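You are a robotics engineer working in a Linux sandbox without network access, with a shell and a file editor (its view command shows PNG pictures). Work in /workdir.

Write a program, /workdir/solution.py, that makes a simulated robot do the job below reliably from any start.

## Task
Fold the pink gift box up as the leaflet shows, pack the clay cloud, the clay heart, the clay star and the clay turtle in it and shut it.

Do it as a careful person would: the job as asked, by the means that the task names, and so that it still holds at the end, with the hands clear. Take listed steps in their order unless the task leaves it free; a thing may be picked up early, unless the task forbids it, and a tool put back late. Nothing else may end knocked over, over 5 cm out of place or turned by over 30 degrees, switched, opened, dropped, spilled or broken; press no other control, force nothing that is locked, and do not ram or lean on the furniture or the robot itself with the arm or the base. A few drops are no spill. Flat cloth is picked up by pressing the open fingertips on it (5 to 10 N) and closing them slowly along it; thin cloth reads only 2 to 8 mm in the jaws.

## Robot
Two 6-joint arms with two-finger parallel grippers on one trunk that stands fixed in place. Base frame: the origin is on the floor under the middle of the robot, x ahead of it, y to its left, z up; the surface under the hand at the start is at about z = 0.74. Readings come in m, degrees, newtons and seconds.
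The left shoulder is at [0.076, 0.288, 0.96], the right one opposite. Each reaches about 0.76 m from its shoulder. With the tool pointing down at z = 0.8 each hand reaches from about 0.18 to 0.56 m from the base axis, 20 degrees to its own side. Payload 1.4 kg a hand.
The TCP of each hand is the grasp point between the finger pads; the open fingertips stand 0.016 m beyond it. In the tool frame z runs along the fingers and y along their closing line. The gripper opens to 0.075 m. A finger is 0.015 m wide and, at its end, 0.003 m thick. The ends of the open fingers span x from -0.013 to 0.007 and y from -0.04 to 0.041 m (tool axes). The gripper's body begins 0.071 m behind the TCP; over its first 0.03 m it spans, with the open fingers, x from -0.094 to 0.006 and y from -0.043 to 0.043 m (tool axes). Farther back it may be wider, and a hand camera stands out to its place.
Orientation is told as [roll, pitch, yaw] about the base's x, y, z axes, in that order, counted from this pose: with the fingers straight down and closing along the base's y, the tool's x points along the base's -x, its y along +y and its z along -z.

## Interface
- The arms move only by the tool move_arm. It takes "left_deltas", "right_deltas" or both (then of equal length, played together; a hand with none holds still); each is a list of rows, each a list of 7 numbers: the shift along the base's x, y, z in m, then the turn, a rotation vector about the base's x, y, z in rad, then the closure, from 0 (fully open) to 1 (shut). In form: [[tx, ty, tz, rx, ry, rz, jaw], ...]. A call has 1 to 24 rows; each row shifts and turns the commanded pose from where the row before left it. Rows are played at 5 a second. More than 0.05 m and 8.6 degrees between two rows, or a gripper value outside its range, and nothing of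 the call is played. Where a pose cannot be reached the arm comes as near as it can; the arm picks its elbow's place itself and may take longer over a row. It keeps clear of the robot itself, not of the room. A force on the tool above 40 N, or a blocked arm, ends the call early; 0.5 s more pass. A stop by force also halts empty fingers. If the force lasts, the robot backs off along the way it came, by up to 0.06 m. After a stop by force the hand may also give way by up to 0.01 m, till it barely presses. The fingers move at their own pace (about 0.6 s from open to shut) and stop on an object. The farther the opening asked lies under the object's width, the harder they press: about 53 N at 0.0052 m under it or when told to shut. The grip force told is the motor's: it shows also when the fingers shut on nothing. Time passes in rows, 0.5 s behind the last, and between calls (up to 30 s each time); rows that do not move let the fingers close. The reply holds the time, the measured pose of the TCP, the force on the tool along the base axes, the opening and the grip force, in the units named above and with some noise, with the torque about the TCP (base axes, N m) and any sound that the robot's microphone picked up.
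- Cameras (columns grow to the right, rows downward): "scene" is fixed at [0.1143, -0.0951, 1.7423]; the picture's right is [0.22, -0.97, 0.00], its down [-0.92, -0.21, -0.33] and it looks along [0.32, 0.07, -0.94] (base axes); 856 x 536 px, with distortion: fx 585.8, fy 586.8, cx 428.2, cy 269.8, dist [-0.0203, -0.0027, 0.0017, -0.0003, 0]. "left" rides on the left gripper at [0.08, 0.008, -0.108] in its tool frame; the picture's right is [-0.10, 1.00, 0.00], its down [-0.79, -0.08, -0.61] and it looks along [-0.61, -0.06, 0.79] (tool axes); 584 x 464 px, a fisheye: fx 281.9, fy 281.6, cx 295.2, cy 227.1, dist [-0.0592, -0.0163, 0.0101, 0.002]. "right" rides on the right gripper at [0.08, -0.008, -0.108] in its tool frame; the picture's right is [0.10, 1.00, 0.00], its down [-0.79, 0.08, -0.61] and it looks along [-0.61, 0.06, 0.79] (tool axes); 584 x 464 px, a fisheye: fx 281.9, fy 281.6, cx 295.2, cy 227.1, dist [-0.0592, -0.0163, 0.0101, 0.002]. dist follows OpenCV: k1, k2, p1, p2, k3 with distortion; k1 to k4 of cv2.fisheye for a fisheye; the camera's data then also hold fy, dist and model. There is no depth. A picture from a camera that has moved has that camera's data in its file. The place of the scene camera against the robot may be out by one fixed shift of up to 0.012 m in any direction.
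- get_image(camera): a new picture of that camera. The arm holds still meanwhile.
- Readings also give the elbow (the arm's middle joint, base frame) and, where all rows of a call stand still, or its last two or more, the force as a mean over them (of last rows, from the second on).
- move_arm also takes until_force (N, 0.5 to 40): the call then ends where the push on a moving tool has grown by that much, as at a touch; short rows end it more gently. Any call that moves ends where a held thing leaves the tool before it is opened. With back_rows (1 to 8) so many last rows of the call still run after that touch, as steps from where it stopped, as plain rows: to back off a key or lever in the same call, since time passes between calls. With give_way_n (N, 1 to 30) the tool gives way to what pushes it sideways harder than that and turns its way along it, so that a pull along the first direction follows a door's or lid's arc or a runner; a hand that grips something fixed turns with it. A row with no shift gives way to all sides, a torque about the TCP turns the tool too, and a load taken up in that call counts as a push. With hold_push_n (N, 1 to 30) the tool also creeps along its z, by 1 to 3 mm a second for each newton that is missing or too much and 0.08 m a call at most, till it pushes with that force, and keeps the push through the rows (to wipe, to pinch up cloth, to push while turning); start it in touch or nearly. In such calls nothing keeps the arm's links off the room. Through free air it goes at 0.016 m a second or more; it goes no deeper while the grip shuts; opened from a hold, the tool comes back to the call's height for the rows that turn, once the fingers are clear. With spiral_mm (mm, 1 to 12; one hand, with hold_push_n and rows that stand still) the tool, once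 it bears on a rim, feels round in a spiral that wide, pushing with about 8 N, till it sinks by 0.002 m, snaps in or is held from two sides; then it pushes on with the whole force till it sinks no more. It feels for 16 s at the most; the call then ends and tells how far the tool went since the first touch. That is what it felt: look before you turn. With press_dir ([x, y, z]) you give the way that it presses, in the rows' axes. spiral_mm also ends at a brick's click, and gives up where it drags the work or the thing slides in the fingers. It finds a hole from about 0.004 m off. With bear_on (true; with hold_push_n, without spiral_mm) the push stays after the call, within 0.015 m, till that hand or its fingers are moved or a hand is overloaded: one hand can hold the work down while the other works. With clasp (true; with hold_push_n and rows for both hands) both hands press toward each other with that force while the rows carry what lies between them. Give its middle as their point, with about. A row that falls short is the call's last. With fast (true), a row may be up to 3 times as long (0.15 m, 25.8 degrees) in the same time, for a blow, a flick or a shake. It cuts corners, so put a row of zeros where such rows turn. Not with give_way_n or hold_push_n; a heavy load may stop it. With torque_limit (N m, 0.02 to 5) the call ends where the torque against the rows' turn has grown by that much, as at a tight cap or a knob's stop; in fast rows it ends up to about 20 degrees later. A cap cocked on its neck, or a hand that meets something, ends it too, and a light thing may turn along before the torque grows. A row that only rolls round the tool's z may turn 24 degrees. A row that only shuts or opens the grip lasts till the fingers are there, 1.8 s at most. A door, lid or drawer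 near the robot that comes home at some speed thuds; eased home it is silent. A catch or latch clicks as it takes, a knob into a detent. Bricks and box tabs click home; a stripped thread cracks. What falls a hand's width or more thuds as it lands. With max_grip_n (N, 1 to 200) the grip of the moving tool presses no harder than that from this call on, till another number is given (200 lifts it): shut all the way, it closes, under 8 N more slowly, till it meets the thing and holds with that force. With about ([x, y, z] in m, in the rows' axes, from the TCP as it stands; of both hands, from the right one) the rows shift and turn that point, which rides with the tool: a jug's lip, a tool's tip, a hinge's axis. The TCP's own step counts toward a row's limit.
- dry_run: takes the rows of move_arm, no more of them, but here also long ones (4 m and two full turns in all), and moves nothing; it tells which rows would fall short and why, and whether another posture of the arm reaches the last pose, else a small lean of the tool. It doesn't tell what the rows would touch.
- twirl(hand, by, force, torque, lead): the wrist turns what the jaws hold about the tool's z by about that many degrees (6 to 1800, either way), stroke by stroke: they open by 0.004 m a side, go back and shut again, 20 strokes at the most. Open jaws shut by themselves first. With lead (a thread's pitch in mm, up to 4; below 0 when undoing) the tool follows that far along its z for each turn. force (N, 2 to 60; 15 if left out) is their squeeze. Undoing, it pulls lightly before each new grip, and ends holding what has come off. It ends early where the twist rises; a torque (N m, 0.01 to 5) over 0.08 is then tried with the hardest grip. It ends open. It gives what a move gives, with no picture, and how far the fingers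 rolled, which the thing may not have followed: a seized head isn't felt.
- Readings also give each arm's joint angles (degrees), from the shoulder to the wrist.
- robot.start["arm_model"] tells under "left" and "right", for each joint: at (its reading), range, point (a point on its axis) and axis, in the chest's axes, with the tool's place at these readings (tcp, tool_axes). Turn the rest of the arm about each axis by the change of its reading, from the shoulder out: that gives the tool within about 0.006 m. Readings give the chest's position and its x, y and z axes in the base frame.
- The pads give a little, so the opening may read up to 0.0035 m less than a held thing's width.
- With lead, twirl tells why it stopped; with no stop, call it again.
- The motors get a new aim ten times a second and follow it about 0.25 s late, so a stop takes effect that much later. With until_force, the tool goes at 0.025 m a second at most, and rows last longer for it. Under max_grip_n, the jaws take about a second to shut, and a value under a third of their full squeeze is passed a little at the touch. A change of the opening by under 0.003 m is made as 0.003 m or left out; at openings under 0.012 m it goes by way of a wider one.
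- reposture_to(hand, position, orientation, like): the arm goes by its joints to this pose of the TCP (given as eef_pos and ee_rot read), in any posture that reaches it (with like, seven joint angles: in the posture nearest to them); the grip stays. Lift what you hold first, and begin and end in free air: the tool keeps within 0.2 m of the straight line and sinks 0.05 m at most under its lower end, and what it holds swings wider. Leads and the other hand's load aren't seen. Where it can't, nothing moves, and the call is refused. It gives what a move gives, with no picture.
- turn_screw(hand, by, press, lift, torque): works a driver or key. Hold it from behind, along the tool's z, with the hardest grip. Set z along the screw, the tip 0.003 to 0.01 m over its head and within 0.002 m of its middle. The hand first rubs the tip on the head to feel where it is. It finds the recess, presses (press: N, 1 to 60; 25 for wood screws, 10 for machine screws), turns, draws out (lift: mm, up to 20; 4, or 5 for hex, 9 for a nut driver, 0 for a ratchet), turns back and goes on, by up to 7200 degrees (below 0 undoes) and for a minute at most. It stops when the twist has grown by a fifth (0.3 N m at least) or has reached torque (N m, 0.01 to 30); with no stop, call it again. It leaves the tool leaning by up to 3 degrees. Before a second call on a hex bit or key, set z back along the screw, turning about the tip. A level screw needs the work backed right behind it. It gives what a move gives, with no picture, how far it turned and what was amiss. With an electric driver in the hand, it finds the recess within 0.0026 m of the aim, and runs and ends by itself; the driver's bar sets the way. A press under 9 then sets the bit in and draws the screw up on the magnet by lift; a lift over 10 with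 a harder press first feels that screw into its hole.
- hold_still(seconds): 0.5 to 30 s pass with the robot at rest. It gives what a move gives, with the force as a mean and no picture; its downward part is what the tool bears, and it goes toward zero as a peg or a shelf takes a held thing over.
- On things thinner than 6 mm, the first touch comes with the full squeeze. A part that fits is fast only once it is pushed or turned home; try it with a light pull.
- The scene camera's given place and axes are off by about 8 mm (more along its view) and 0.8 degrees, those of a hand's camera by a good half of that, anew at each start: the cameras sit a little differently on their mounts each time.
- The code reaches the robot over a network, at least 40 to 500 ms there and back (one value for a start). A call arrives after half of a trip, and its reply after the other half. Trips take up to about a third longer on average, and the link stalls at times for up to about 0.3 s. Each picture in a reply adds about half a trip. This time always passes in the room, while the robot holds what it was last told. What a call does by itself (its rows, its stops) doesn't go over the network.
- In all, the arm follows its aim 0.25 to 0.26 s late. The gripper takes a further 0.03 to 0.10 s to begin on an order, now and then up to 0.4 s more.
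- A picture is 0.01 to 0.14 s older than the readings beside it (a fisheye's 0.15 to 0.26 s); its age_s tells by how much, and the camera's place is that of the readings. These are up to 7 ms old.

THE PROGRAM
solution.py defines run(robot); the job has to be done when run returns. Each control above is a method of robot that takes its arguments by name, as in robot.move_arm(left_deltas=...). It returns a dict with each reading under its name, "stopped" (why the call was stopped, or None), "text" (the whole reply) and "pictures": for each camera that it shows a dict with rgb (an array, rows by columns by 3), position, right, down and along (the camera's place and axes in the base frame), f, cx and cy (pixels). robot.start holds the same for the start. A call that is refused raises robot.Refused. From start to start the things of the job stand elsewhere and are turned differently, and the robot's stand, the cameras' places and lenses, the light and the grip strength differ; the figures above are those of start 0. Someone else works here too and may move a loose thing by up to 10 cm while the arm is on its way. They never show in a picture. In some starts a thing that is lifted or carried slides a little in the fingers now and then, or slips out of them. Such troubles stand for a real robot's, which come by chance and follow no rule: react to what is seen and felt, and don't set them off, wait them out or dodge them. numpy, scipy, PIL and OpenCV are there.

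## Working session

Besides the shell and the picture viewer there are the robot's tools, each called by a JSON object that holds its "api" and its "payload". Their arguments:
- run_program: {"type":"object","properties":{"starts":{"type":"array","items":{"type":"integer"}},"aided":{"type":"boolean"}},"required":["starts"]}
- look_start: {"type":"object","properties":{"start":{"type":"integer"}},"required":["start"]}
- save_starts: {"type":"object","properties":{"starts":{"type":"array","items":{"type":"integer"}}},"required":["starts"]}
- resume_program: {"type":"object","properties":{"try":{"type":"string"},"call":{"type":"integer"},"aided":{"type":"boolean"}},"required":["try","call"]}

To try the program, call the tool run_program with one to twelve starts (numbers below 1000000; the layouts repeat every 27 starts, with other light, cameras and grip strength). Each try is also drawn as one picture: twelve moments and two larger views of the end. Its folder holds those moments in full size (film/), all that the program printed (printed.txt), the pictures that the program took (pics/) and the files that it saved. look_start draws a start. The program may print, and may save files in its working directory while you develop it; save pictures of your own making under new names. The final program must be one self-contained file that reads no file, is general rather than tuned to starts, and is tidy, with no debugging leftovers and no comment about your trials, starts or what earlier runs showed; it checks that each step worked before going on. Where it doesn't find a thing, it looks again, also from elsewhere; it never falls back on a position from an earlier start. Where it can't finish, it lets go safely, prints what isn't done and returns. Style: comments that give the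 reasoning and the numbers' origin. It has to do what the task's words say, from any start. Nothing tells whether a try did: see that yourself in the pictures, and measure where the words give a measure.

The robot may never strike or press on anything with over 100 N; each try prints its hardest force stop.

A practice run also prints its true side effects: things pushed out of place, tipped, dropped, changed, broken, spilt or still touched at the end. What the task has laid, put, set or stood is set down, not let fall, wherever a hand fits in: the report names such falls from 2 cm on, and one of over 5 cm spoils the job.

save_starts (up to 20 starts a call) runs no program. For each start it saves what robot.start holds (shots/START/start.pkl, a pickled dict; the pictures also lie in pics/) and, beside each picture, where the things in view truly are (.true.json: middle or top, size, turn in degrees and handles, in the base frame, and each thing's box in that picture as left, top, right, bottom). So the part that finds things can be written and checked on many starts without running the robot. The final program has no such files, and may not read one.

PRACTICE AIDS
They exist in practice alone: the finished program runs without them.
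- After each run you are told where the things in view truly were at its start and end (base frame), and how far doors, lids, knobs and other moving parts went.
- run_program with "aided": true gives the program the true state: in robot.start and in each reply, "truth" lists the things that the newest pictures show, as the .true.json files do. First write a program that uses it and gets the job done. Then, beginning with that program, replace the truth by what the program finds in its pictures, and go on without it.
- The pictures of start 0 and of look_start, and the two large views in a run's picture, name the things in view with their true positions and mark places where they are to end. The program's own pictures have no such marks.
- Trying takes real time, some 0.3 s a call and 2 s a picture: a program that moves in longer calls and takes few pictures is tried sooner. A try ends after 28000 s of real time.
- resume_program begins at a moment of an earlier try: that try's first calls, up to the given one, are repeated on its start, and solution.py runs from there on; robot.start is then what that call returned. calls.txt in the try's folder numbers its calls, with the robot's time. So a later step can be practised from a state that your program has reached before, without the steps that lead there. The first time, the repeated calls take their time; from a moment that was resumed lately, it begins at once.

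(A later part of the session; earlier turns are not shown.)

```bash
cd /workdir; cat src/e_work.py
```

```text
# ---------------------------------------------------------------------------
# Choosing how and where to do a piece of work, and bringing the card there
# ---------------------------------------------------------------------------
HOVER = 0.045  # a hand comes in from this far behind its grip
AROUND = 0.045  # opening of jaws that go round a panel


def place_at(x, y, heading):
    return pose(about(UP, heading), np.stack(np.broadcast_arrays(x, y, TABLE), -1))


def flat_place(frame):
    return np.array([*frame[:2, 3], np.degrees(np.arctan2(frame[1, 0], frame[0, 0]))])


# Both hands reach the box's floor anywhere in this range.
PLACES = np.array(list(itertools.product(np.arange(0.3, 0.55, 0.02), np.arange(-0.16, 0.13, 0.02), range(-180, 180, 10))))


def pinch(name, along, out, slant, flip):
    """A grip on a panel, in the axes of the flat blank, so far along its crease and out from it.

    The hand comes from the panel's free end, slanted toward the crease's y; flip tells on which side its camera is.
    """
    sin, cos = sincos(slant)
    x, z = flip * np.array([-sin, cos, 0]), -np.array([cos, sin, 0])
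    return PANELS[name].axes @ pose(np.column_stack([x, np.cross(z, x), z]), [out, along, 0]) @ shift(-TIP)


def upright(tip, yaw, lean=0.0, toward=None):
    """Fingers down at a point; they lean to the camera's side, or toward a given heading."""
    toward = yaw + 180 if toward is None else toward
    tilt = about(UP, toward) @ about(LEFT, lean) @ about(UP, yaw - toward)
    return pose(tilt @ TOOL_DOWN, tip) @ shift(-TIP)


class Way:
    """One way for one hand to take part in a piece of work: its poses, in the axes of the card's place."""

    def __init__(self, arm, tools, shapes, opening=0.003, touches=(), cost=0.0, **details):
        self.arm, self.shapes, self.touches, self.cost = arm, shapes, touches, cost
        self.tools = np.broadcast_to(tools, (len(shapes), 4, 4))
        self.openings = np.broadcast_to(opening, len(shapes))
        self.wall = None
        self.__dict__.update(details)


class Worker(Sight):
    """Margins are shares of what is ample: 1 is all that one could wish, 0 is touch or the end of reach."""

    def __init__(self, robot):
        super().__init__(robot)
        self.holder = None  # the Way of the hand that holds a wall
        self.chance = np.random.default_rng(0)
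        self.fickle = 0.0  # how much chance there is in a choice; more after a failure

    def figure_balls(self, but=None):
        return np.array([(*figure.place, figure.radius) for name, figure in self.figures.items()
                         if name != but]).reshape(-1, 4)

    def margin(self, arm, tools):
        """Of reach, and of room toward stand, leaflet and table."""
        margin = np.atleast_1d(arm.spare(tools) / 15)
        good = margin > 0
        places, radii = apply(np.reshape(tools, margin.shape + (4, 4))[good], BULK[:, :3]), BULK[:, 3]
        margin[good] = np.min([margin[good], (from_stand(places) - radii).min(-1) / 0.025,
                               (self.from_leaflet(places) - radii).min(-1) / 0.04,
                               (places[..., 2] - radii - TABLE)[:, :-1].min(-1) / 0.015], 0)
        return np.minimum(margin, 1)

    def card_margin(self, shapes, frames):
        """How clear the card, in these shapes, is of leaflet, figures and stand in each of these places."""
        rims = np.vstack([shape.rims() for shape in shapes])
        outline = rims[cv2.convexHull(rims[:, :2].astype("float32"), returnPoints=False)[:, 0]]
        outline = np.linspace(outline, np.roll(outline, 1, 0), 4, endpoint=False).reshape(-1, 3)
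        points = apply(frames, outline)
        margin = np.minimum(self.from_leaflet(points).min(-1), points[..., 0].min(-1) - 0.1) / 0.02
        if rims[:, 2].max() > 0.12:
            margin = np.minimum(margin, apply(frames, rims[rims[:, 2] > 0.12])[..., 0].min(-1) / 0.02 - STAND[0] / 0.02)
        for *place, radius in self.figure_balls():
            local = apply(inverse(frames), np.array(place))
            margin = np.minimum(margin, (cdist(local[:, :2], rims[:, :2]).min(1) - radius) / 0.02)
        return np.minimum(margin, 1)

    def own_margin(self, way):
        """Of the hand toward the card. Fingertips have to come near it, so they count as thinner."""
        margin = 1
        for tool, shape, opening in zip(way.tools, way.shapes, way.openings):
            hand = hand_balls(opening)
            hand[:, 3] -= np.interp(hand[:, 2], [-0.045, -0.015], [0, 0.009])
            margin = min(margin, shape.clearance(moved(hand, tool), way.touches) / 0.012)
        return margin

    def margins(self, way, frames, own=True):
        margin = np.full(len(frames), self.own_margin(way) if own else 1.0)
        for tool in np.unique(way.tools, axis=0):
            good = margin > 0
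            if good.any():
                margin[good] = np.minimum(margin[good], self.margin(way.arm, frames[good] @ tool))
        return margin

    def joint_margin(self, ways, shapes, frame):
        """Of whole arms toward each other, the card and the figures."""
        margin = 1
        for number, shape in enumerate(shapes):
            arms = [way.arm.balls(way.arm.solve(frame @ way.tools[number % len(way.tools)])[0],
                                  hand_balls(way.openings[number % len(way.tools)])) for way in ways]
            for balls in arms:
                stout = moved(balls[balls[:, 3] > 0.0095], inverse(frame))
                margin = min(margin, shape.clearance(stout) / 0.012, apart(balls, self.figure_balls()) / 0.01)
            if len(arms) == 2:
                margin = min(margin, (apart(*arms) - 0.01) / 0.04)
        return margin

    def robot_allows(self, ways, frame):
        """The robot keeps its arms farther apart than their shapes need; ask it."""
        count = len(ways[0].tools)
        rows = {}
        for way in ways:
            arm = way.arm
            tools = [arm.command] + [arm.chain.forward(arm.solve(frame @ way.tools[n % len(way.tools)])[0]
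                                                       - arm.offsets)[0] for n in [0, *range(count)]]
            rows[arm.name + "_deltas"] = [[*map(float, gap(a, b)), 0.5] for a, b in zip(tools, tools[1:])]
        try:
            text = self.robot.dry_run(**rows)["text"]
        except self.robot.Refused:
            return True
        return "other arm" not in text or "(row 1:" in text

    def choose(self, ways, helps=(), stay=False):
        """The best of these ways, the best help by the other hand, and the best place for the card."""
        here = flat_place(self.card.frame)
        places = here[None] if stay else np.vstack([here, PLACES])
        frames = place_at(*places.T)
        room = np.ones(1) if stay else self.card_margin([s for way in ways[:1] + ways[-1:] for s in way.shapes], frames)
        places, frames, room = places[room > 0], frames[room > 0], room[room > 0]
        # Sliding the card far costs time and is a risk; so is a new grip.
        away = norm(places[:, :2] - here[:2]) + 0.002 * np.abs((places[:, 2] - here[2] + 180) % 360 - 180)
        toll = away + 0.04 * (away > 0) + self.fickle * self.chance.random(len(places))

        def rated(candidates):
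            found = [(way, np.minimum(room, self.margins(way, frames))) for way in candidates]
            return [(way, margin, way.cost + self.fickle * self.chance.random())
                    for way, margin in found if margin.max(initial=0) > 0]

        options = []
        helpers = rated(helps) if helps else [(None, room, 0)]
        for (way, first, cost), (helper, second, more) in itertools.product(rated(ways), helpers):
            if helper is None or helper.arm is not way.arm:
                margin = np.minimum(first, second)
                best = np.argmax(np.where(margin > 0, margin - toll, -9))
                if margin[best] > 0:
                    options.append((margin[best], toll[best] + cost + more, way, helper, frames[best]))
        checked = []
        for margin, cost, way, helper, frame in sorted(options, key=lambda option: option[1] - option[0])[:2500]:
            if sum(score >= margin - cost for score, *_ in checked) >= 8:
                break
            margin = min(margin, self.joint_margin([way, helper] if helper else [way], way.shapes, frame))
            if margin > 0:
                checked.append((margin - cost, way, helper, frame))
        for _, way, helper, frame in sorted(checked, key=lambda option: -option[0])[:12]:
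            if helper is None or self.robot_allows([way, helper], frame):
                return way, helper, frame
        raise Trouble("no way to reach it")

    def shape(self, **changes):
        """The card as it is, in the axes of its place."""
        return Card(np.eye(4), self.card.angles)

    def wall_grips(self, walls, shapes=None, arms=None):
        """Ways to hold the card by a standing wall; the present one is the cheapest."""
        shapes = shapes or [self.shape()]
        grips = []
        for arm, wall, along, slant, flip in itertools.product(
                arms or self.arms, walls, (-0.025, 0.025), (-42, -28, -12, 12, 28, 42), (1, -1)):
            if flip * slant > -20:
                grips.append((arm, wall, pinch(wall, along, 0.026, slant, flip), 0.15))
        if self.holder and self.holder.wall in walls and self.holder.arm in (arms or self.arms):
            grips.append((self.holder.arm, self.holder.wall, self.holder.grip, 0))
        return [Way(arm, [shape.frames[wall] @ grip for shape in shapes], shapes, 0.009 if wall == "front" else 0.003,
                    [wall] + ["rim", "inner", "left front ear", "right front ear"] * (wall == "front"),
                    cost, wall=wall, grip=grip) for arm, wall, grip, cost in grips]

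    def travel(self, arm, tool, opening=None, but=None):
        """Through free air, by the joints, to a pose in the base frame."""
        end, spare = arm.solve(tool)
        if spare < 0:
            raise Trouble(f"the {arm.name} hand cannot reach that far")
        if opening is not None:
            arm.wanted_opening = opening
        hand, other, figures = hand_balls(arm.wanted_opening), self.other(arm).balls(), self.figure_balls(but)

        def clearance(joints):
            balls = arm.balls(joints, hand)
            places, radii = balls[:, :3], balls[:, 3]
            low = places[:, 2] - radii < 1.0  # the upper arm rises from the stand, and stays over the leaflet
            fixed = np.minimum(from_stand(places), self.from_leaflet(places) - 0.01) - radii
            return min((places[:, 2] - radii).min() - TABLE, fixed[low].min(initial=1), apart(balls, figures),
                       apart(balls, other) - 0.03, self.card.clearance(balls) if self.card else 1)

        path = [arm.goal + arm.offsets]
        for joints in route(arm, end, clearance)[1:]:
            count = 1 + int(np.abs((joints - path[-1]) / [0.08, 0.08, 0.09, 0.11, 0.11, 0.13]).max())
            path += list(np.linspace(path[-1], joints, count + 1)[1:])
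        self.move({arm: [Aim(tool) for tool in arm.chain.forward(np.array(path[1:]))[0]]}, step=0.045, rest=1)

    def park(self, *arms):
        """Out of the card's and the other hand's way."""
        for arm in arms:
            tool = upright([0.25, 0.36 * arm.side, 0.95], 30 * arm.side, 5)
            if norm(arm.aim.tool[:3, 3] - tool[:3, 3]) > 0.03:
                self.travel(arm, tool)

    def on_card(self, aim):
        return (aim if isinstance(aim, Aim) else Aim(aim)).within(self.card.frame)

    def hover(self, arm, tool, opening):
        """Goes to a pose in the card's axes and looks; follows the card if it proves to be elsewhere."""
        for _ in range(3):
            self.travel(arm, self.card.frame @ tool, opening)
            self.look(arm)
            if norm(gap(arm.tool, self.card.frame @ tool)[:3]) < 0.02:
                return
        raise Trouble("the card is not where it was seen")

    def clamp(self, arm, aim=None):
        """Shuts the jaws on card. Empty they read 0, on one ply 2.3 mm."""
        arm.wanted_opening = 0
        self.move({arm: aim or arm.aim}, step=0.004, rest=4, max_grip_n=50)
        self.check_grip(arm)

    @staticmethod
    def check_grip(arm):
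        if not 0.001 < arm.opening < 0.013:
            raise Trouble(f"the {arm.name} hand has no hold of the card")

    def open_and_leave(self, arm):
        self.move({arm: Aim(arm.aim.tool, opening=arm.wanted_opening)})
        self.jaws(arm, 0.03)
        tools = [backed(arm.aim.tool, distance) for distance in (0.015, 0.03, HOVER)]
        self.move({arm: [Aim(tool) for tool in tools if arm.spare(tool) > 0] or arm.aim}, step=0.015)

    def let_go(self):
        if self.holder:
            arm, self.holder = self.holder.arm, None
            self.open_and_leave(arm)
            self.believe(self.card)

    def take(self, way):
        if not (self.holder and self.holder.arm is way.arm and self.holder.grip is way.grip):
            self.let_go()
            self.park(self.other(way.arm))
            self.hover(way.arm, backed(self.shape().frames[way.wall] @ way.grip, HOVER), 0.036)
            self.move({way.arm: Aim(self.card.frames[way.wall] @ way.grip)})
            self.settle(way.arm, 0.003)
            self.clamp(way.arm)
            self.holder = way

    def sliding_path(self, way, frame):
        """Places that lead the card from where it is to a frame, with this grip on it; None if there are none."""
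        shape, here, there = self.shape(), flat_place(self.card.frame), flat_place(frame)
        there[2] = here[2] + (there[2] - here[2] + 180) % 360 - 180
        grip = shape.frames[way.wall] @ way.grip
        if way.grip is not getattr(self.holder, "grip", None) and min(
                self.margin(way.arm, self.card.frame @ np.array([grip, backed(grip, HOVER)])).min(),
                self.joint_margin([Way(way.arm, grip, [shape], 0.036)], [shape], self.card.frame)) < 0.15:
            return None
        for attempt in range(60):
            via = (here + there) / 2 + self.chance.normal(size=3) * [0.001, 0.001, 0.6] * attempt
            places = np.vstack([np.linspace(here, via, 8)[:-1], np.linspace(via, there, 8)])
            frames = place_at(*places.T)
            margin = np.minimum(self.card_margin([shape], frames), self.margin(way.arm, frames @ grip))
            inside = (places[:, :2] > np.minimum(PLACES.min(0), here)[:2] - 0.03).all()
            if inside and margin.min() >= min(margin[0] - 0.1, margin[-1] - 0.1, 0.3) and margin[-1] > 0:
                return frames
        return None

    def bring(self, frame, grip=None):
        """Slides the card to a frame, by a wall; it ends with this grip on it, if one is given."""
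        if norm(gap(self.card.frame, frame) * [1, 1, 1, 0.1, 0.1, 0.1]) > 0.008:
            walls = ["front"] * (self.card.angles["inner"] > 80) + [
                name for name in ("left side", "right side") if self.card.angles[name] > 45]
            others = sorted(self.wall_grips(walls), key=lambda way: way.cost - min(
                self.margins(way, np.array([self.card.frame, frame])).min(), 0.8))
            for way in [grip] * bool(grip) + others[:20]:
                frames = self.sliding_path(way, frame)
                if frames is not None:
                    break
            else:
                raise Trouble("no way to slide the card there")
            self.take(way)
            self.park(self.other(way.arm))
            # The card may have proved to lie a little otherwise than the path was planned from.
            held = inverse(self.card.frame) @ way.arm.aim.tool
            self.move({way.arm: [Aim(place @ held) for place in frames[2::2]]}, step=0.016, rest=1)
            self.believe(self.card.at(frame), 0.008)
            self.check_grip(way.arm)
        if grip:
            self.take(grip)

    def presses(self, spots, shapes):
        """Ways to hold the floor down with shut fingertips."""
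        flat = [name for name in NAMES if all(abs(shape.frames[name][2, 2]) > 0.99 for shape in shapes)]
        leans = [(0, 0)] + list(itertools.product((18, 34), range(0, 360, 45)))
        return [Way(arm, upright([*spot, 0.005], yaw, lean, toward), shapes, 0, flat, lean / 300)
                for arm, spot, yaw, (lean, toward) in itertools.product(self.arms, spots, range(0, 360, 45), leans)]

    def press(self, way, newtons):
        self.hover(way.arm, backed(way.tools[0], 0.025), 0)
        self.move({way.arm: [self.on_card(way.tools[0]), self.on_card(Aim(way.tools[0], -newtons * UP))]}, step=0.007)

    def lift_off(self, arm):
        self.move({arm: [Aim(arm.aim.tool), Aim(backed(arm.aim.tool, 0.025))]})
```

```bash
cd /workdir; cat src/f_steps.py
```

```text
# ---------------------------------------------------------------------------
# The leaflet's steps
# ---------------------------------------------------------------------------
DWELL = 7  # s; a crease takes about this long to keep what it can of a fold
SIDES = ("left side", "right side")


def ray(degrees):
    """In crease axes: the way that a panel points at this angle."""
    sin, cos = sincos(degrees)
    return np.array([cos, 0, sin])


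class Stance:
    """Poses of a hand whose jaws open across a crease of the floor, in the card's axes."""

    def __init__(self, name, facing, lean, along=0.0):
        self.name, self.axes = name, PANELS[name].axes
        self.facing, self.lean, self.along = facing, lean, along

    def aim(self, place, rise, finger=0.0, force=(0, 0, 0), opening=None):
        """Puts a fingertip at a place in the crease's axes; the hand rises from it at this angle.

        finger: -1 for the outer finger, 1 for the inner one, 0 for the middle between them.
        """
        sin, cos = sincos(self.lean)
        z = self.facing * LEFT * sin - ray(rise) * cos
        x = -self.facing * LEFT * cos - ray(rise) * sin
        y = np.cross(z, x)
        # A leaning finger touches with its corner on the camera's side.
        point = TIP + [0.006 * (self.lean > 0), finger * (opening or 0) / 2 * (y @ ray(rise + 90)), 0]
        tool = pose(np.column_stack([x, y, z]), place + self.along * LEFT) @ shift(-point)
        return Aim(tool, force, point, opening).within(self.axes)

    def at_edge(self, reach, angle, force=(0, 0, 0), above=0.0):
        """The outer finger against the panel's end."""
        place = reach * ray(angle) - CARD / 2 * ray(angle + 90) + above * UP
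        return self.aim(place, 80 + 0.3 * angle * (self.name != "front"), -1, force, 0.05)

    def under(self, out, angle):
        """The outer finger under the panel; 40 degrees is as flat as the hand can lie."""
        return self.aim(out * ray(angle) - CARD / 2 * ray(angle + 90) + 0.002 * UP * (angle == 0),
                        max(40, angle), -1, angle / 15 * ray(angle + 90), 0.02)


def curl(stance, turned):
    """The inner finger rolls rim and inner wall over by this angle, while the outer one closes in on the front."""
    front = np.interp(turned, [90, 165], [82, 88])
    place = (0.051 * ray(front) + 0.007 * ray(front + min(turned, 90)) + 0.027 * ray(front + turned)
             - CARD / 2 * ray(front + turned + 90) + 0.003 * max(0, 1 - turned / 90) * AHEAD)
    rise = np.interp(turned, [30, 90, 130, 180], [78, 68, 72, 90])
    wall = CARD / 2 + place[2] * sincos(front)[1]
    opening = (wall - place[0]) / sincos(rise)[0] + np.interp(turned, [60, 105], [0.02, 0])
    return stance.aim(place, rise, 1, opening=min(0.05, opening))


def lid_at(shape, swing):
    """As the lid is pushed, the back wall goes first, till it meets the sides."""
    return shape.bent({"back": min(swing, 88), "lid": max(0, swing - 88)})


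class Folder(Worker):
    def lift_edge(self, arm, helper, stance, reach, top, squeeze, lift):
        """Bends a flat panel up by friction on its cut edge, which holds half of the squeeze."""
        def edge(*arguments, **more):
            return self.on_card(stance.at_edge(*arguments, **more))

        self.hover(arm, stance.at_edge(reach + 0.009, 0, above=0.015).tool, 0.05)
        self.move({arm: [edge(reach + 0.009, 0, above=0.003), edge(reach + 0.009, 0, (0, 0, -5))]}, step=0.005)
        hold = helper.aim
        against = self.card.frame[:3, :3] @ PANELS[stance.name].outward * 0.3 * squeeze
        self.move({arm: [edge(reach, 0, (-6, 0, -4)), edge(reach, 0, (-squeeze, 0, -2.5))],
                   helper: hold.pushing(hold.force + against)}, step=0.005)
        start, angle = apply(arm.tool, arm.point), 0
        for _ in range(9):
            aimed = min(top, max(angle, 0) + 20)
            self.move({arm: edge(reach, aimed, lift * ray(aimed + 90) - squeeze * ray(aimed))}, step=0.003)
            inward, _, risen = (apply(arm.tool, arm.point) - start) @ (self.card.frame @ stance.axes)[:3, :3]
            before, angle = angle, np.degrees(np.arctan2(risen, reach + inward))
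            slipped = np.hypot(risen, reach + inward) < 0.62 * reach
            if slipped or angle > top - 8:
                break
            lift += 0.8 * (angle < before + 6)
        clear = stance.at_edge(reach + 0.009, 0, above=reach * sincos(min(angle, 90))[0] + 0.01 * slipped)
        self.move({arm: [arm.aim.pushing((0, 0, 0)), self.on_card(clear)], helper: hold})
        self.believe(self.card.bent({stance.name: kept(before if slipped else angle)}))
        return not slipped and angle > top - 14

    def hold_and_lift(self, way, helper, reach, top, squeeze, lift):
        """Tries the edge a few times, squeezing a little harder each time."""
        for attempt in range(3):
            if self.lift_edge(way.arm, helper.arm, way.stance, reach, top, squeeze * (1 + attempt / 8), lift):
                return
            self.look(way.arm)
            if self.card.angles[way.stance.name] > 12:
                return
        raise Trouble(f"the {way.stance.name} slips off the finger")

    def first_side(self):
        """Nothing stands up yet to be gripped: one hand holds the floor down, the other lifts a side by its edge."""
        shape, ways = self.shape(), []
        for arm, name, facing, lean in itertools.product(self.arms, SIDES, (1, -1), (38, 28, 18)):
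            first, second = Stance(name, facing, 0 if lean > 30 else 15), Stance(name, facing, lean)
            aims = [first.at_edge(0.06, 0), first.at_edge(0.0515, 45), second.under(0.066, 0), second.under(0.022, 55)]
            ways.append(Way(arm, [aim.tool for aim in aims], [shape] * 4, [0.05, 0.05, 0.02, 0.02], NAMES,
                            (38 - lean) / 100, stance=first, second=second))
        way, helper, _ = self.choose(ways, self.presses([(0, -0.03), (0, 0.03)], [shape]), stay=True)
        arm, stance, name = way.arm, way.second, way.stance.name
        self.park(arm)
        self.press(helper, 24)
        if self.card.angles[name] < 14:
            # The crease yields at 0.25 N m, which is 5 N at the edge.
            self.hold_and_lift(way, helper, 0.0515, 45, 14, 4.5)
        self.travel(arm, self.card.frame @ shift(0.01 * UP) @ stance.under(0.066, 0).tool, 0.02)
        self.settle(arm)
        self.move({arm: [self.on_card(stance.under(out, 0)) for out in (0.06, 0.044)]}, step=0.006)
        self.move({arm: [self.on_card(stance.under(out, angle)) for angle, out in (
            (15, 0.039), (25, 0.036), (35, 0.03), (45, 0.024), (55, 0.022)) if angle > self.card.angles[name]]
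                   or arm.aim}, step=0.008)
        self.believe(self.card.bent({name: kept(55)}))
        self.clamp(arm, self.on_card(stance.aim(0.022 * ray(55), 55)))
        self.lift_off(helper.arm)
        self.fold_side(arm, name, 55)

    def fold_side(self, arm, name, now):
        """Folds a pinched side far over, so that it rests upright; the table bears the floor."""
        self.believe(self.card.bent({name: now}))
        grip = inverse(self.card.frames[name]) @ arm.aim.tool
        self.holder = Way(arm, np.eye(4), [self.shape()], wall=name, grip=grip)
        self.park(self.other(arm))
        # The side lags some 5 degrees behind the hand. It must not rest beyond upright, or the inner wall hits it.
        top, rest = 145, kept(140)
        shapes = [self.shape().bent({name: angle}) for angle in (now, rest, 115, top)]
        _, _, frame = self.choose([Way(arm, [shape.frames[name] @ grip for shape in shapes], shapes, touches=NAMES)])
        self.bring(frame, self.holder)

        def aims(first, last, down):
            return [Aim(self.card.bent({name: angle}).frames[name] @ grip, -down * UP)
                    for angle in np.linspace(first, last, 9)[1:]]

        self.move({arm: aims(now, top, 3)})
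        self.wait(DWELL)
        self.move({arm: aims(top, rest, 1) + aims(rest, rest, 0)[:1]}, step=0.016)
        self.check_grip(arm)
        self.believe(self.card.bent({name: rest}), 0.008)

    def pinch_ways(self, name, grips, paths, costs=None):
        """Each grip on a panel with each path of shapes. The hand may come twisted as for the path's second shape."""
        ways = []
        for shapes, cost in zip(paths, costs or [0] * len(paths)):
            frames = np.array([shape.frames[name] for shape in shapes])
            for grip in grips:
                tools = frames @ grip
                if shapes[0].angles | {name: 0} == shapes[1].angles | {name: 0}:
                    tools[0] = shift(apply(tools[0], TIP) - apply(tools[1], TIP)) @ tools[1]
                tools = [backed(tools[0], HOVER), *tools, backed(tools[-1], HOVER)]
                openings = [AROUND] * 2 + [0.003] * (len(shapes) - 1) + [0.03]
                ways += [Way(arm, tools, [shapes[0], *shapes, shapes[-1]], openings, [name], cost, grip=grip)
                         for arm in self.arms]
        return ways

    def follow(self, way, name, shapes, **options):
        """Leads the pinched panel through these shapes; a holding hand keeps the floor on the table."""
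        fine = [a.toward(b, share) for a, b in zip(shapes, shapes[1:]) for share in (0.25, 0.5, 0.75, 1)]
        paths = {way.arm: [self.on_card(shape.frames[name] @ way.grip) for shape in fine]}
        if self.holder:
            paths[self.holder.arm] = [self.holding(shape) for shape in fine]
        self.move(paths, **options)
        self.check_grip(way.arm)

    def holding(self, shape):
        down = 3 * (shape.frame[2, 2] > 0.999)
        return self.on_card(Aim(shape.frames[self.holder.wall] @ self.holder.grip, -down * UP))

    def pinch_first(self, way, name, tilted=False):
        arm, flat = way.arm, self.card
        if tilted:
            # The panel lies on the table; the holding hand tilts the card till fingers fit under it.
            self.move({self.holder.arm: [self.holding(self.shape().toward(way.shapes[0], share))
                                         for share in (0.25, 0.5, 0.75, 1)]})
            self.card = way.shapes[0].at(flat.frame @ way.shapes[0].frame)
            try:
                self.travel(arm, flat.frame @ way.tools[0], OPEN)
            finally:
                self.card = flat
        else:
            self.move({self.holder.arm: self.holding(self.shape())})
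            self.hover(arm, way.tools[0], AROUND)
        self.move({arm: self.on_card(way.tools[1])})
        self.settle(arm, 0.003)
        twisted = way.shapes[1].angles | {name: 0} == way.shapes[2].angles | {name: 0} and not tilted
        self.clamp(arm, self.on_card(way.tools[1 + twisted]))
        return way.shapes[1 + twisted:-1]

    def crease(self, name, ways, walls, tilted=False):
        """Pinches a panel, leads it through its path, dwells at the last but one shape and lets it go at the last."""
        way, helper, frame = self.choose(ways, self.wall_grips(walls, ways[0].shapes if tilted else None))
        self.bring(frame, helper)
        shapes = self.pinch_first(way, name, tilted)
        self.follow(way, name, shapes[:-1], step=0.016)
        self.wait(DWELL)
        self.follow(way, name, shapes[-2:], step=0.022)
        self.open_and_leave(way.arm)
        self.believe(shapes[-1].at(self.card.frame), 0.005)
        self.look(way.arm)

    def second_side(self, name):
        """The hand on the first side tilts the blank, so that the other can pinch the second side in the air."""
        first = SIDES[name == SIDES[0]]
        shape, edge = self.shape(), PANELS[first]
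        # The soft first crease lets the blank droop by some 7 degrees.
        tilted = Card(hinge(edge.crease * [1, 1, 0], edge.axis, -24), shape.angles | {first: shape.angles[first] - 7})
        shapes = [tilted, tilted.toward(shape.bent({name: 55}), 0.5), shape.bent({name: 55})]
        grips = [pinch(name, 0, 0.026, slant, np.sign(slant)) for slant in (-38, -28, -18, 18, 28, 38)]
        ways = self.pinch_ways(name, grips, [shapes])
        way, helper, frame = self.choose(ways, self.wall_grips([first], ways[0].shapes))
        self.bring(frame, helper)
        self.pinch_first(way, name, tilted=True)
        self.follow(way, name, shapes)
        self.move({way.arm: way.arm.aim.pushing(-3 * UP)})
        self.let_go()
        self.fold_side(way.arm, name, 55)

    def side(self, name):
        if self.card.angles[name] > 35:
            grips = [way for way in self.wall_grips([name]) if abs(way.grip[2, 3]) < 1]
            way = max(grips, key=lambda way: self.margins(way, self.card.frame[None])[0])
            self.take(way)
            self.fold_side(way.arm, name, self.card.angles[name])
        else:
            self.second_side(name)

    def ear(self, name, top):
        shape, now = self.shape(), self.card.angles[name]
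        outer = np.sign(PANELS[name].axis[1] * -PANELS[name].crease[1])  # which way the ear's top edge lies
        grips = [pinch(name, 0, 0.04, outer * slant, outer * flip)
                 for slant, flip in ((90, 1), (102, 1), (114, 1), (78, 1), (66, 1), (62, -1), (50, -1))]
        twists = (0, 15, 28)
        paths = [[shape.bent({name: angle}) for angle in (now, now + twist, 90, top, kept(top))] for twist in twists]
        self.crease(name, self.pinch_ways(name, grips, paths, [twist / 200 for twist in twists]),
                    [side for side in SIDES if side != PANELS[name].parent])

    def front(self):
        """Steps 4 and 5: the front goes up, rim and inner wall roll over the ears, and the tabs click."""
        shape, ways = self.shape(), []
        up = shape.bent({"front": 85})
        over = shape.bent({"front": 88, "rim": 90, "inner": 90})
        for arm, facing, lean, along in itertools.product(self.arms, (1, -1), (0, 14, 26), (-0.02, 0, 0.02)):
            stance = Stance("front", facing, lean, along)
            aims = [stance.at_edge(0.115, 0), stance.at_edge(0.106, 70), stance.aim(np.array([0.102, 0, 0.04]), 80, 1, opening=0.05),
                    curl(stance, 30), curl(stance, 90), curl(stance, 180), stance.aim(0.07 * UP, 90, opening=0)]
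            ways.append(Way(arm, [aim.tool for aim in aims], [shape, shape, shape, up, up, over, over],
                            [aim.opening for aim in aims], NAMES, abs(along) + lean / 400, stance=stance))
        way, helper, frame = self.choose(ways, self.presses([(0.02, -0.025), (0.02, 0.025)], [shape]))
        arm, stance = way.arm, way.stance
        self.bring(frame)
        self.let_go()
        self.park(arm)
        self.press(helper, 20)
        if self.card.angles["front"] < 14:
            self.hold_and_lift(way, helper, 0.106, 70, 6.5, 2.2)
            self.believe(self.card.bent({"front": 22, "rim": 20}))
        self.hover(arm, way.tools[2], 0.05)
        force = np.zeros(3)
        pushes = [stance.aim(np.array([out, 0, height]), rise, 1, opening=0.05) for out, height, rise in (
            (0.06, 0.042, 80), (0.03, 0.045, 80), (0.015, 0.045, 80), (0.008, 0.045, 80), (0.006, 0.064, 78))]
        self.believe(self.card.bent({"front": kept(85)}))
        for aim in pushes + [curl(stance, turned) for turned in range(30, 181, 15)]:
            force = self.steer(arm, self.on_card(aim), force)
        # The tabs drag on the floor; pulling upward frees them while the jaws squeeze the wall together.
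        arm.wanted_opening = 0
        self.move({arm: arm.aim.pushing(4 * UP)}, rest=5, max_grip_n=60)
        if arm.opening > 0.018:
            raise Trouble("the inner wall is not rolled in")
        self.believe(over.at(self.card.frame))
        self.open_and_leave(arm)
        self.look(arm)
        self.heard = ""
        for _ in range(2):
            self.move({arm: self.on_card(stance.aim(np.array([-0.0035, 0, 0.066]), 90, opening=0))}, rest=2)
            self.settle(arm)
            self.move({arm: [self.on_card(stance.aim(np.array([-0.0035, 0, 0.053]), 90, 0, -push * UP))
                             for push in (0, 8, 14, 20)]}, step=0.005, rest=2)
            self.lift_off(arm)
            if "click" in self.heard:
                break
        else:
            raise Trouble("the tabs have not clicked")
        self.lift_off(helper.arm)
        self.believe(self.card.bent({name: 89 for name in FOLDS if name.endswith(("side", "front ear"))} | {"front": 90}))

    def back(self):
        """Step 6. The hand on the front wall tilts the tray, so that the other can pinch the lid's far end."""
        shape = self.shape()
        flat = shape.angles["back"] + shape.angles["lid"] < 15
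        start = shape.at(hinge(np.array([-0.083, 0, 0]), -LEFT, 15)) if flat else shape
        shapes = [start, shape.bent({"back": 26}), shape.bent({"back": 60}), shape.bent({"back": 90}),
                  shape.bent({"back": kept(88)})]
        grips = [pinch("flap", along, 0.012, slant, flip) for along in (-0.03, 0.03)
                 for slant in (-75, -55, -35, -15, 15, 35, 55, 75) for flip in (1, -1)]
        ways = self.pinch_ways("flap", grips, [shapes])
        for way in ways:
            way.touches = ["flap", "lid"]
        self.crease("flap", ways, ["front"], flat)

    def lid_flap(self, name, top):
        """Step 7. The pinch also leads the springy lid, so that the wrist can reach the whole way."""
        shape, now, back = self.shape(), self.card.angles[name], self.card.angles["back"]
        if name == "flap":
            grips = [pinch(name, along, 0.024, slant, flip) for along in (-0.03, 0, 0.03)
                     for slant in (-45, -30, -15, 0, 15, 30, 45) for flip in (1, -1)]
        else:
            end = PANELS[name].axis[0]  # along the crease, which way the lid's end lies
            grips = [pinch(name, -end * along, 0.026, -end * slant, flip)
                     for along, slant in ((0.04, 85), (0.04, 70), (0.04, 55), (0.03, 35), (0, 0)) for flip in (1, -1)]
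        paths, costs = [], []
        for first, last in itertools.product((-25, 0, 18), repeat=2):
            steps = [(now, 0), (now + 8, 0), (now + 20, first), (85, (first + last) / 2), (top, last), (kept(top), 0)]
            paths.append([shape.bent({name: angle, "back": back + more}) for angle, more in steps])
            costs.append((abs(first) + abs(last)) / 400)
        self.crease(name, self.pinch_ways(name, grips, paths, costs), ["front"])

    def shut(self):
        """Step 8. One hand pushes the lid; the other keeps the box from sliding, and then steers the flap inside."""
        shape = self.shape()
        first = max(self.card.angles["back"] + self.card.angles["lid"] - 15, 30)
        swings = [first, 70, 90, 125, 155, 178]
        shapes = [lid_at(shape, swing) for swing in swings]

        def pushing(stance, swing, force=0.0, off=0.0):
            # Near the lid's crease, a push raises the back wall before the lid, as the wings need to pass the ears.
            out = np.interp(swing, [50, 90, 130, 160], [0.085, 0.06, 0.07, 0.085])
            axes = inverse(stance.axes) @ lid_at(shape, swing).axes("lid")
            return stance.aim(apply(axes, np.array([out, 0, -CARD / 2 - 0.002 - off])), min(swing - 32, 85), 0,
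                              force * axes[:3, 2], 0)

        def guarding(lean, u, z, force=0.0):
            return Aim(upright([u, 0, z], 0, lean) @ shift([0.009, 0, 0]), force * AHEAD, TIP - [0.009, 0, 0], 0.04)

        ways = []
        for arm, facing, lean in itertools.product(self.arms, (1, -1), (10, 25, 38)):
            stance = Stance("back", facing, lean)
            ways.append(Way(arm, [pushing(stance, swing).tool for swing in swings], shapes, 0, ["lid"], stance=stance))
        guards = [Way(arm, [guarding(lean, -0.085, 0.04).tool] * 4 + [guarding(lean, -0.066, 0.07).tool,
                      guarding(lean, -0.11, 0.07).tool], shapes, 0.04, NAMES, lean=lean)
                  for arm in self.arms for lean in (58, 64)]
        way, guard, frame = self.choose(ways, guards)
        arm, stance = way.arm, way.stance
        self.bring(frame)
        self.let_go()

        def guard_at(*arguments):
            return self.on_card(guarding(guard.lean, *arguments))

        self.hover(guard.arm, guarding(guard.lean, -0.11, 0.045).tool, 0.04)
        self.hover(arm, pushing(stance, first, off=0.005).tool, 0)
        self.move({guard.arm: guard_at(-0.084, 0.04)})
        path = np.arange(first, 151, 5)
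        pushes = np.interp(path, [first + 15, 88, 95, 150], [0, 2.5, 4.2, 3])
        self.move({arm: [self.on_card(pushing(stance, swing, push)) for swing, push in zip(path, pushes)],
                   guard.arm: [guard_at(-0.084, 0.04, max(0, push * sincos(swing)[0] - 1.5))
                               for swing, push in zip(path, pushes)]}, step=0.008)
        force = self.steer(arm, self.on_card(pushing(stance, 150)), arm.force)
        self.move({guard.arm: [guard_at(-0.092, 0.045), guard_at(-0.092, 0.072), guard_at(-0.078, 0.072)]})
        force = self.steer(arm, self.on_card(pushing(stance, 159)), force)
        self.move({guard.arm: guard_at(-0.066, 0.07, 1)}, step=0.004)
        force = self.steer(arm, self.on_card(pushing(stance, 168)), force)
        self.move({guard.arm: guard_at(-0.11, 0.07)})
        self.steer(arm, self.on_card(pushing(stance, 178)), force, 12)
        self.move({arm: self.on_card(pushing(stance, 179, 14))}, rest=2)
        self.wait(DWELL)
        self.lift_off(arm)
        self.believe(lid_at(shape, 178).at(self.card.frame))
        self.look(guard.arm)
```

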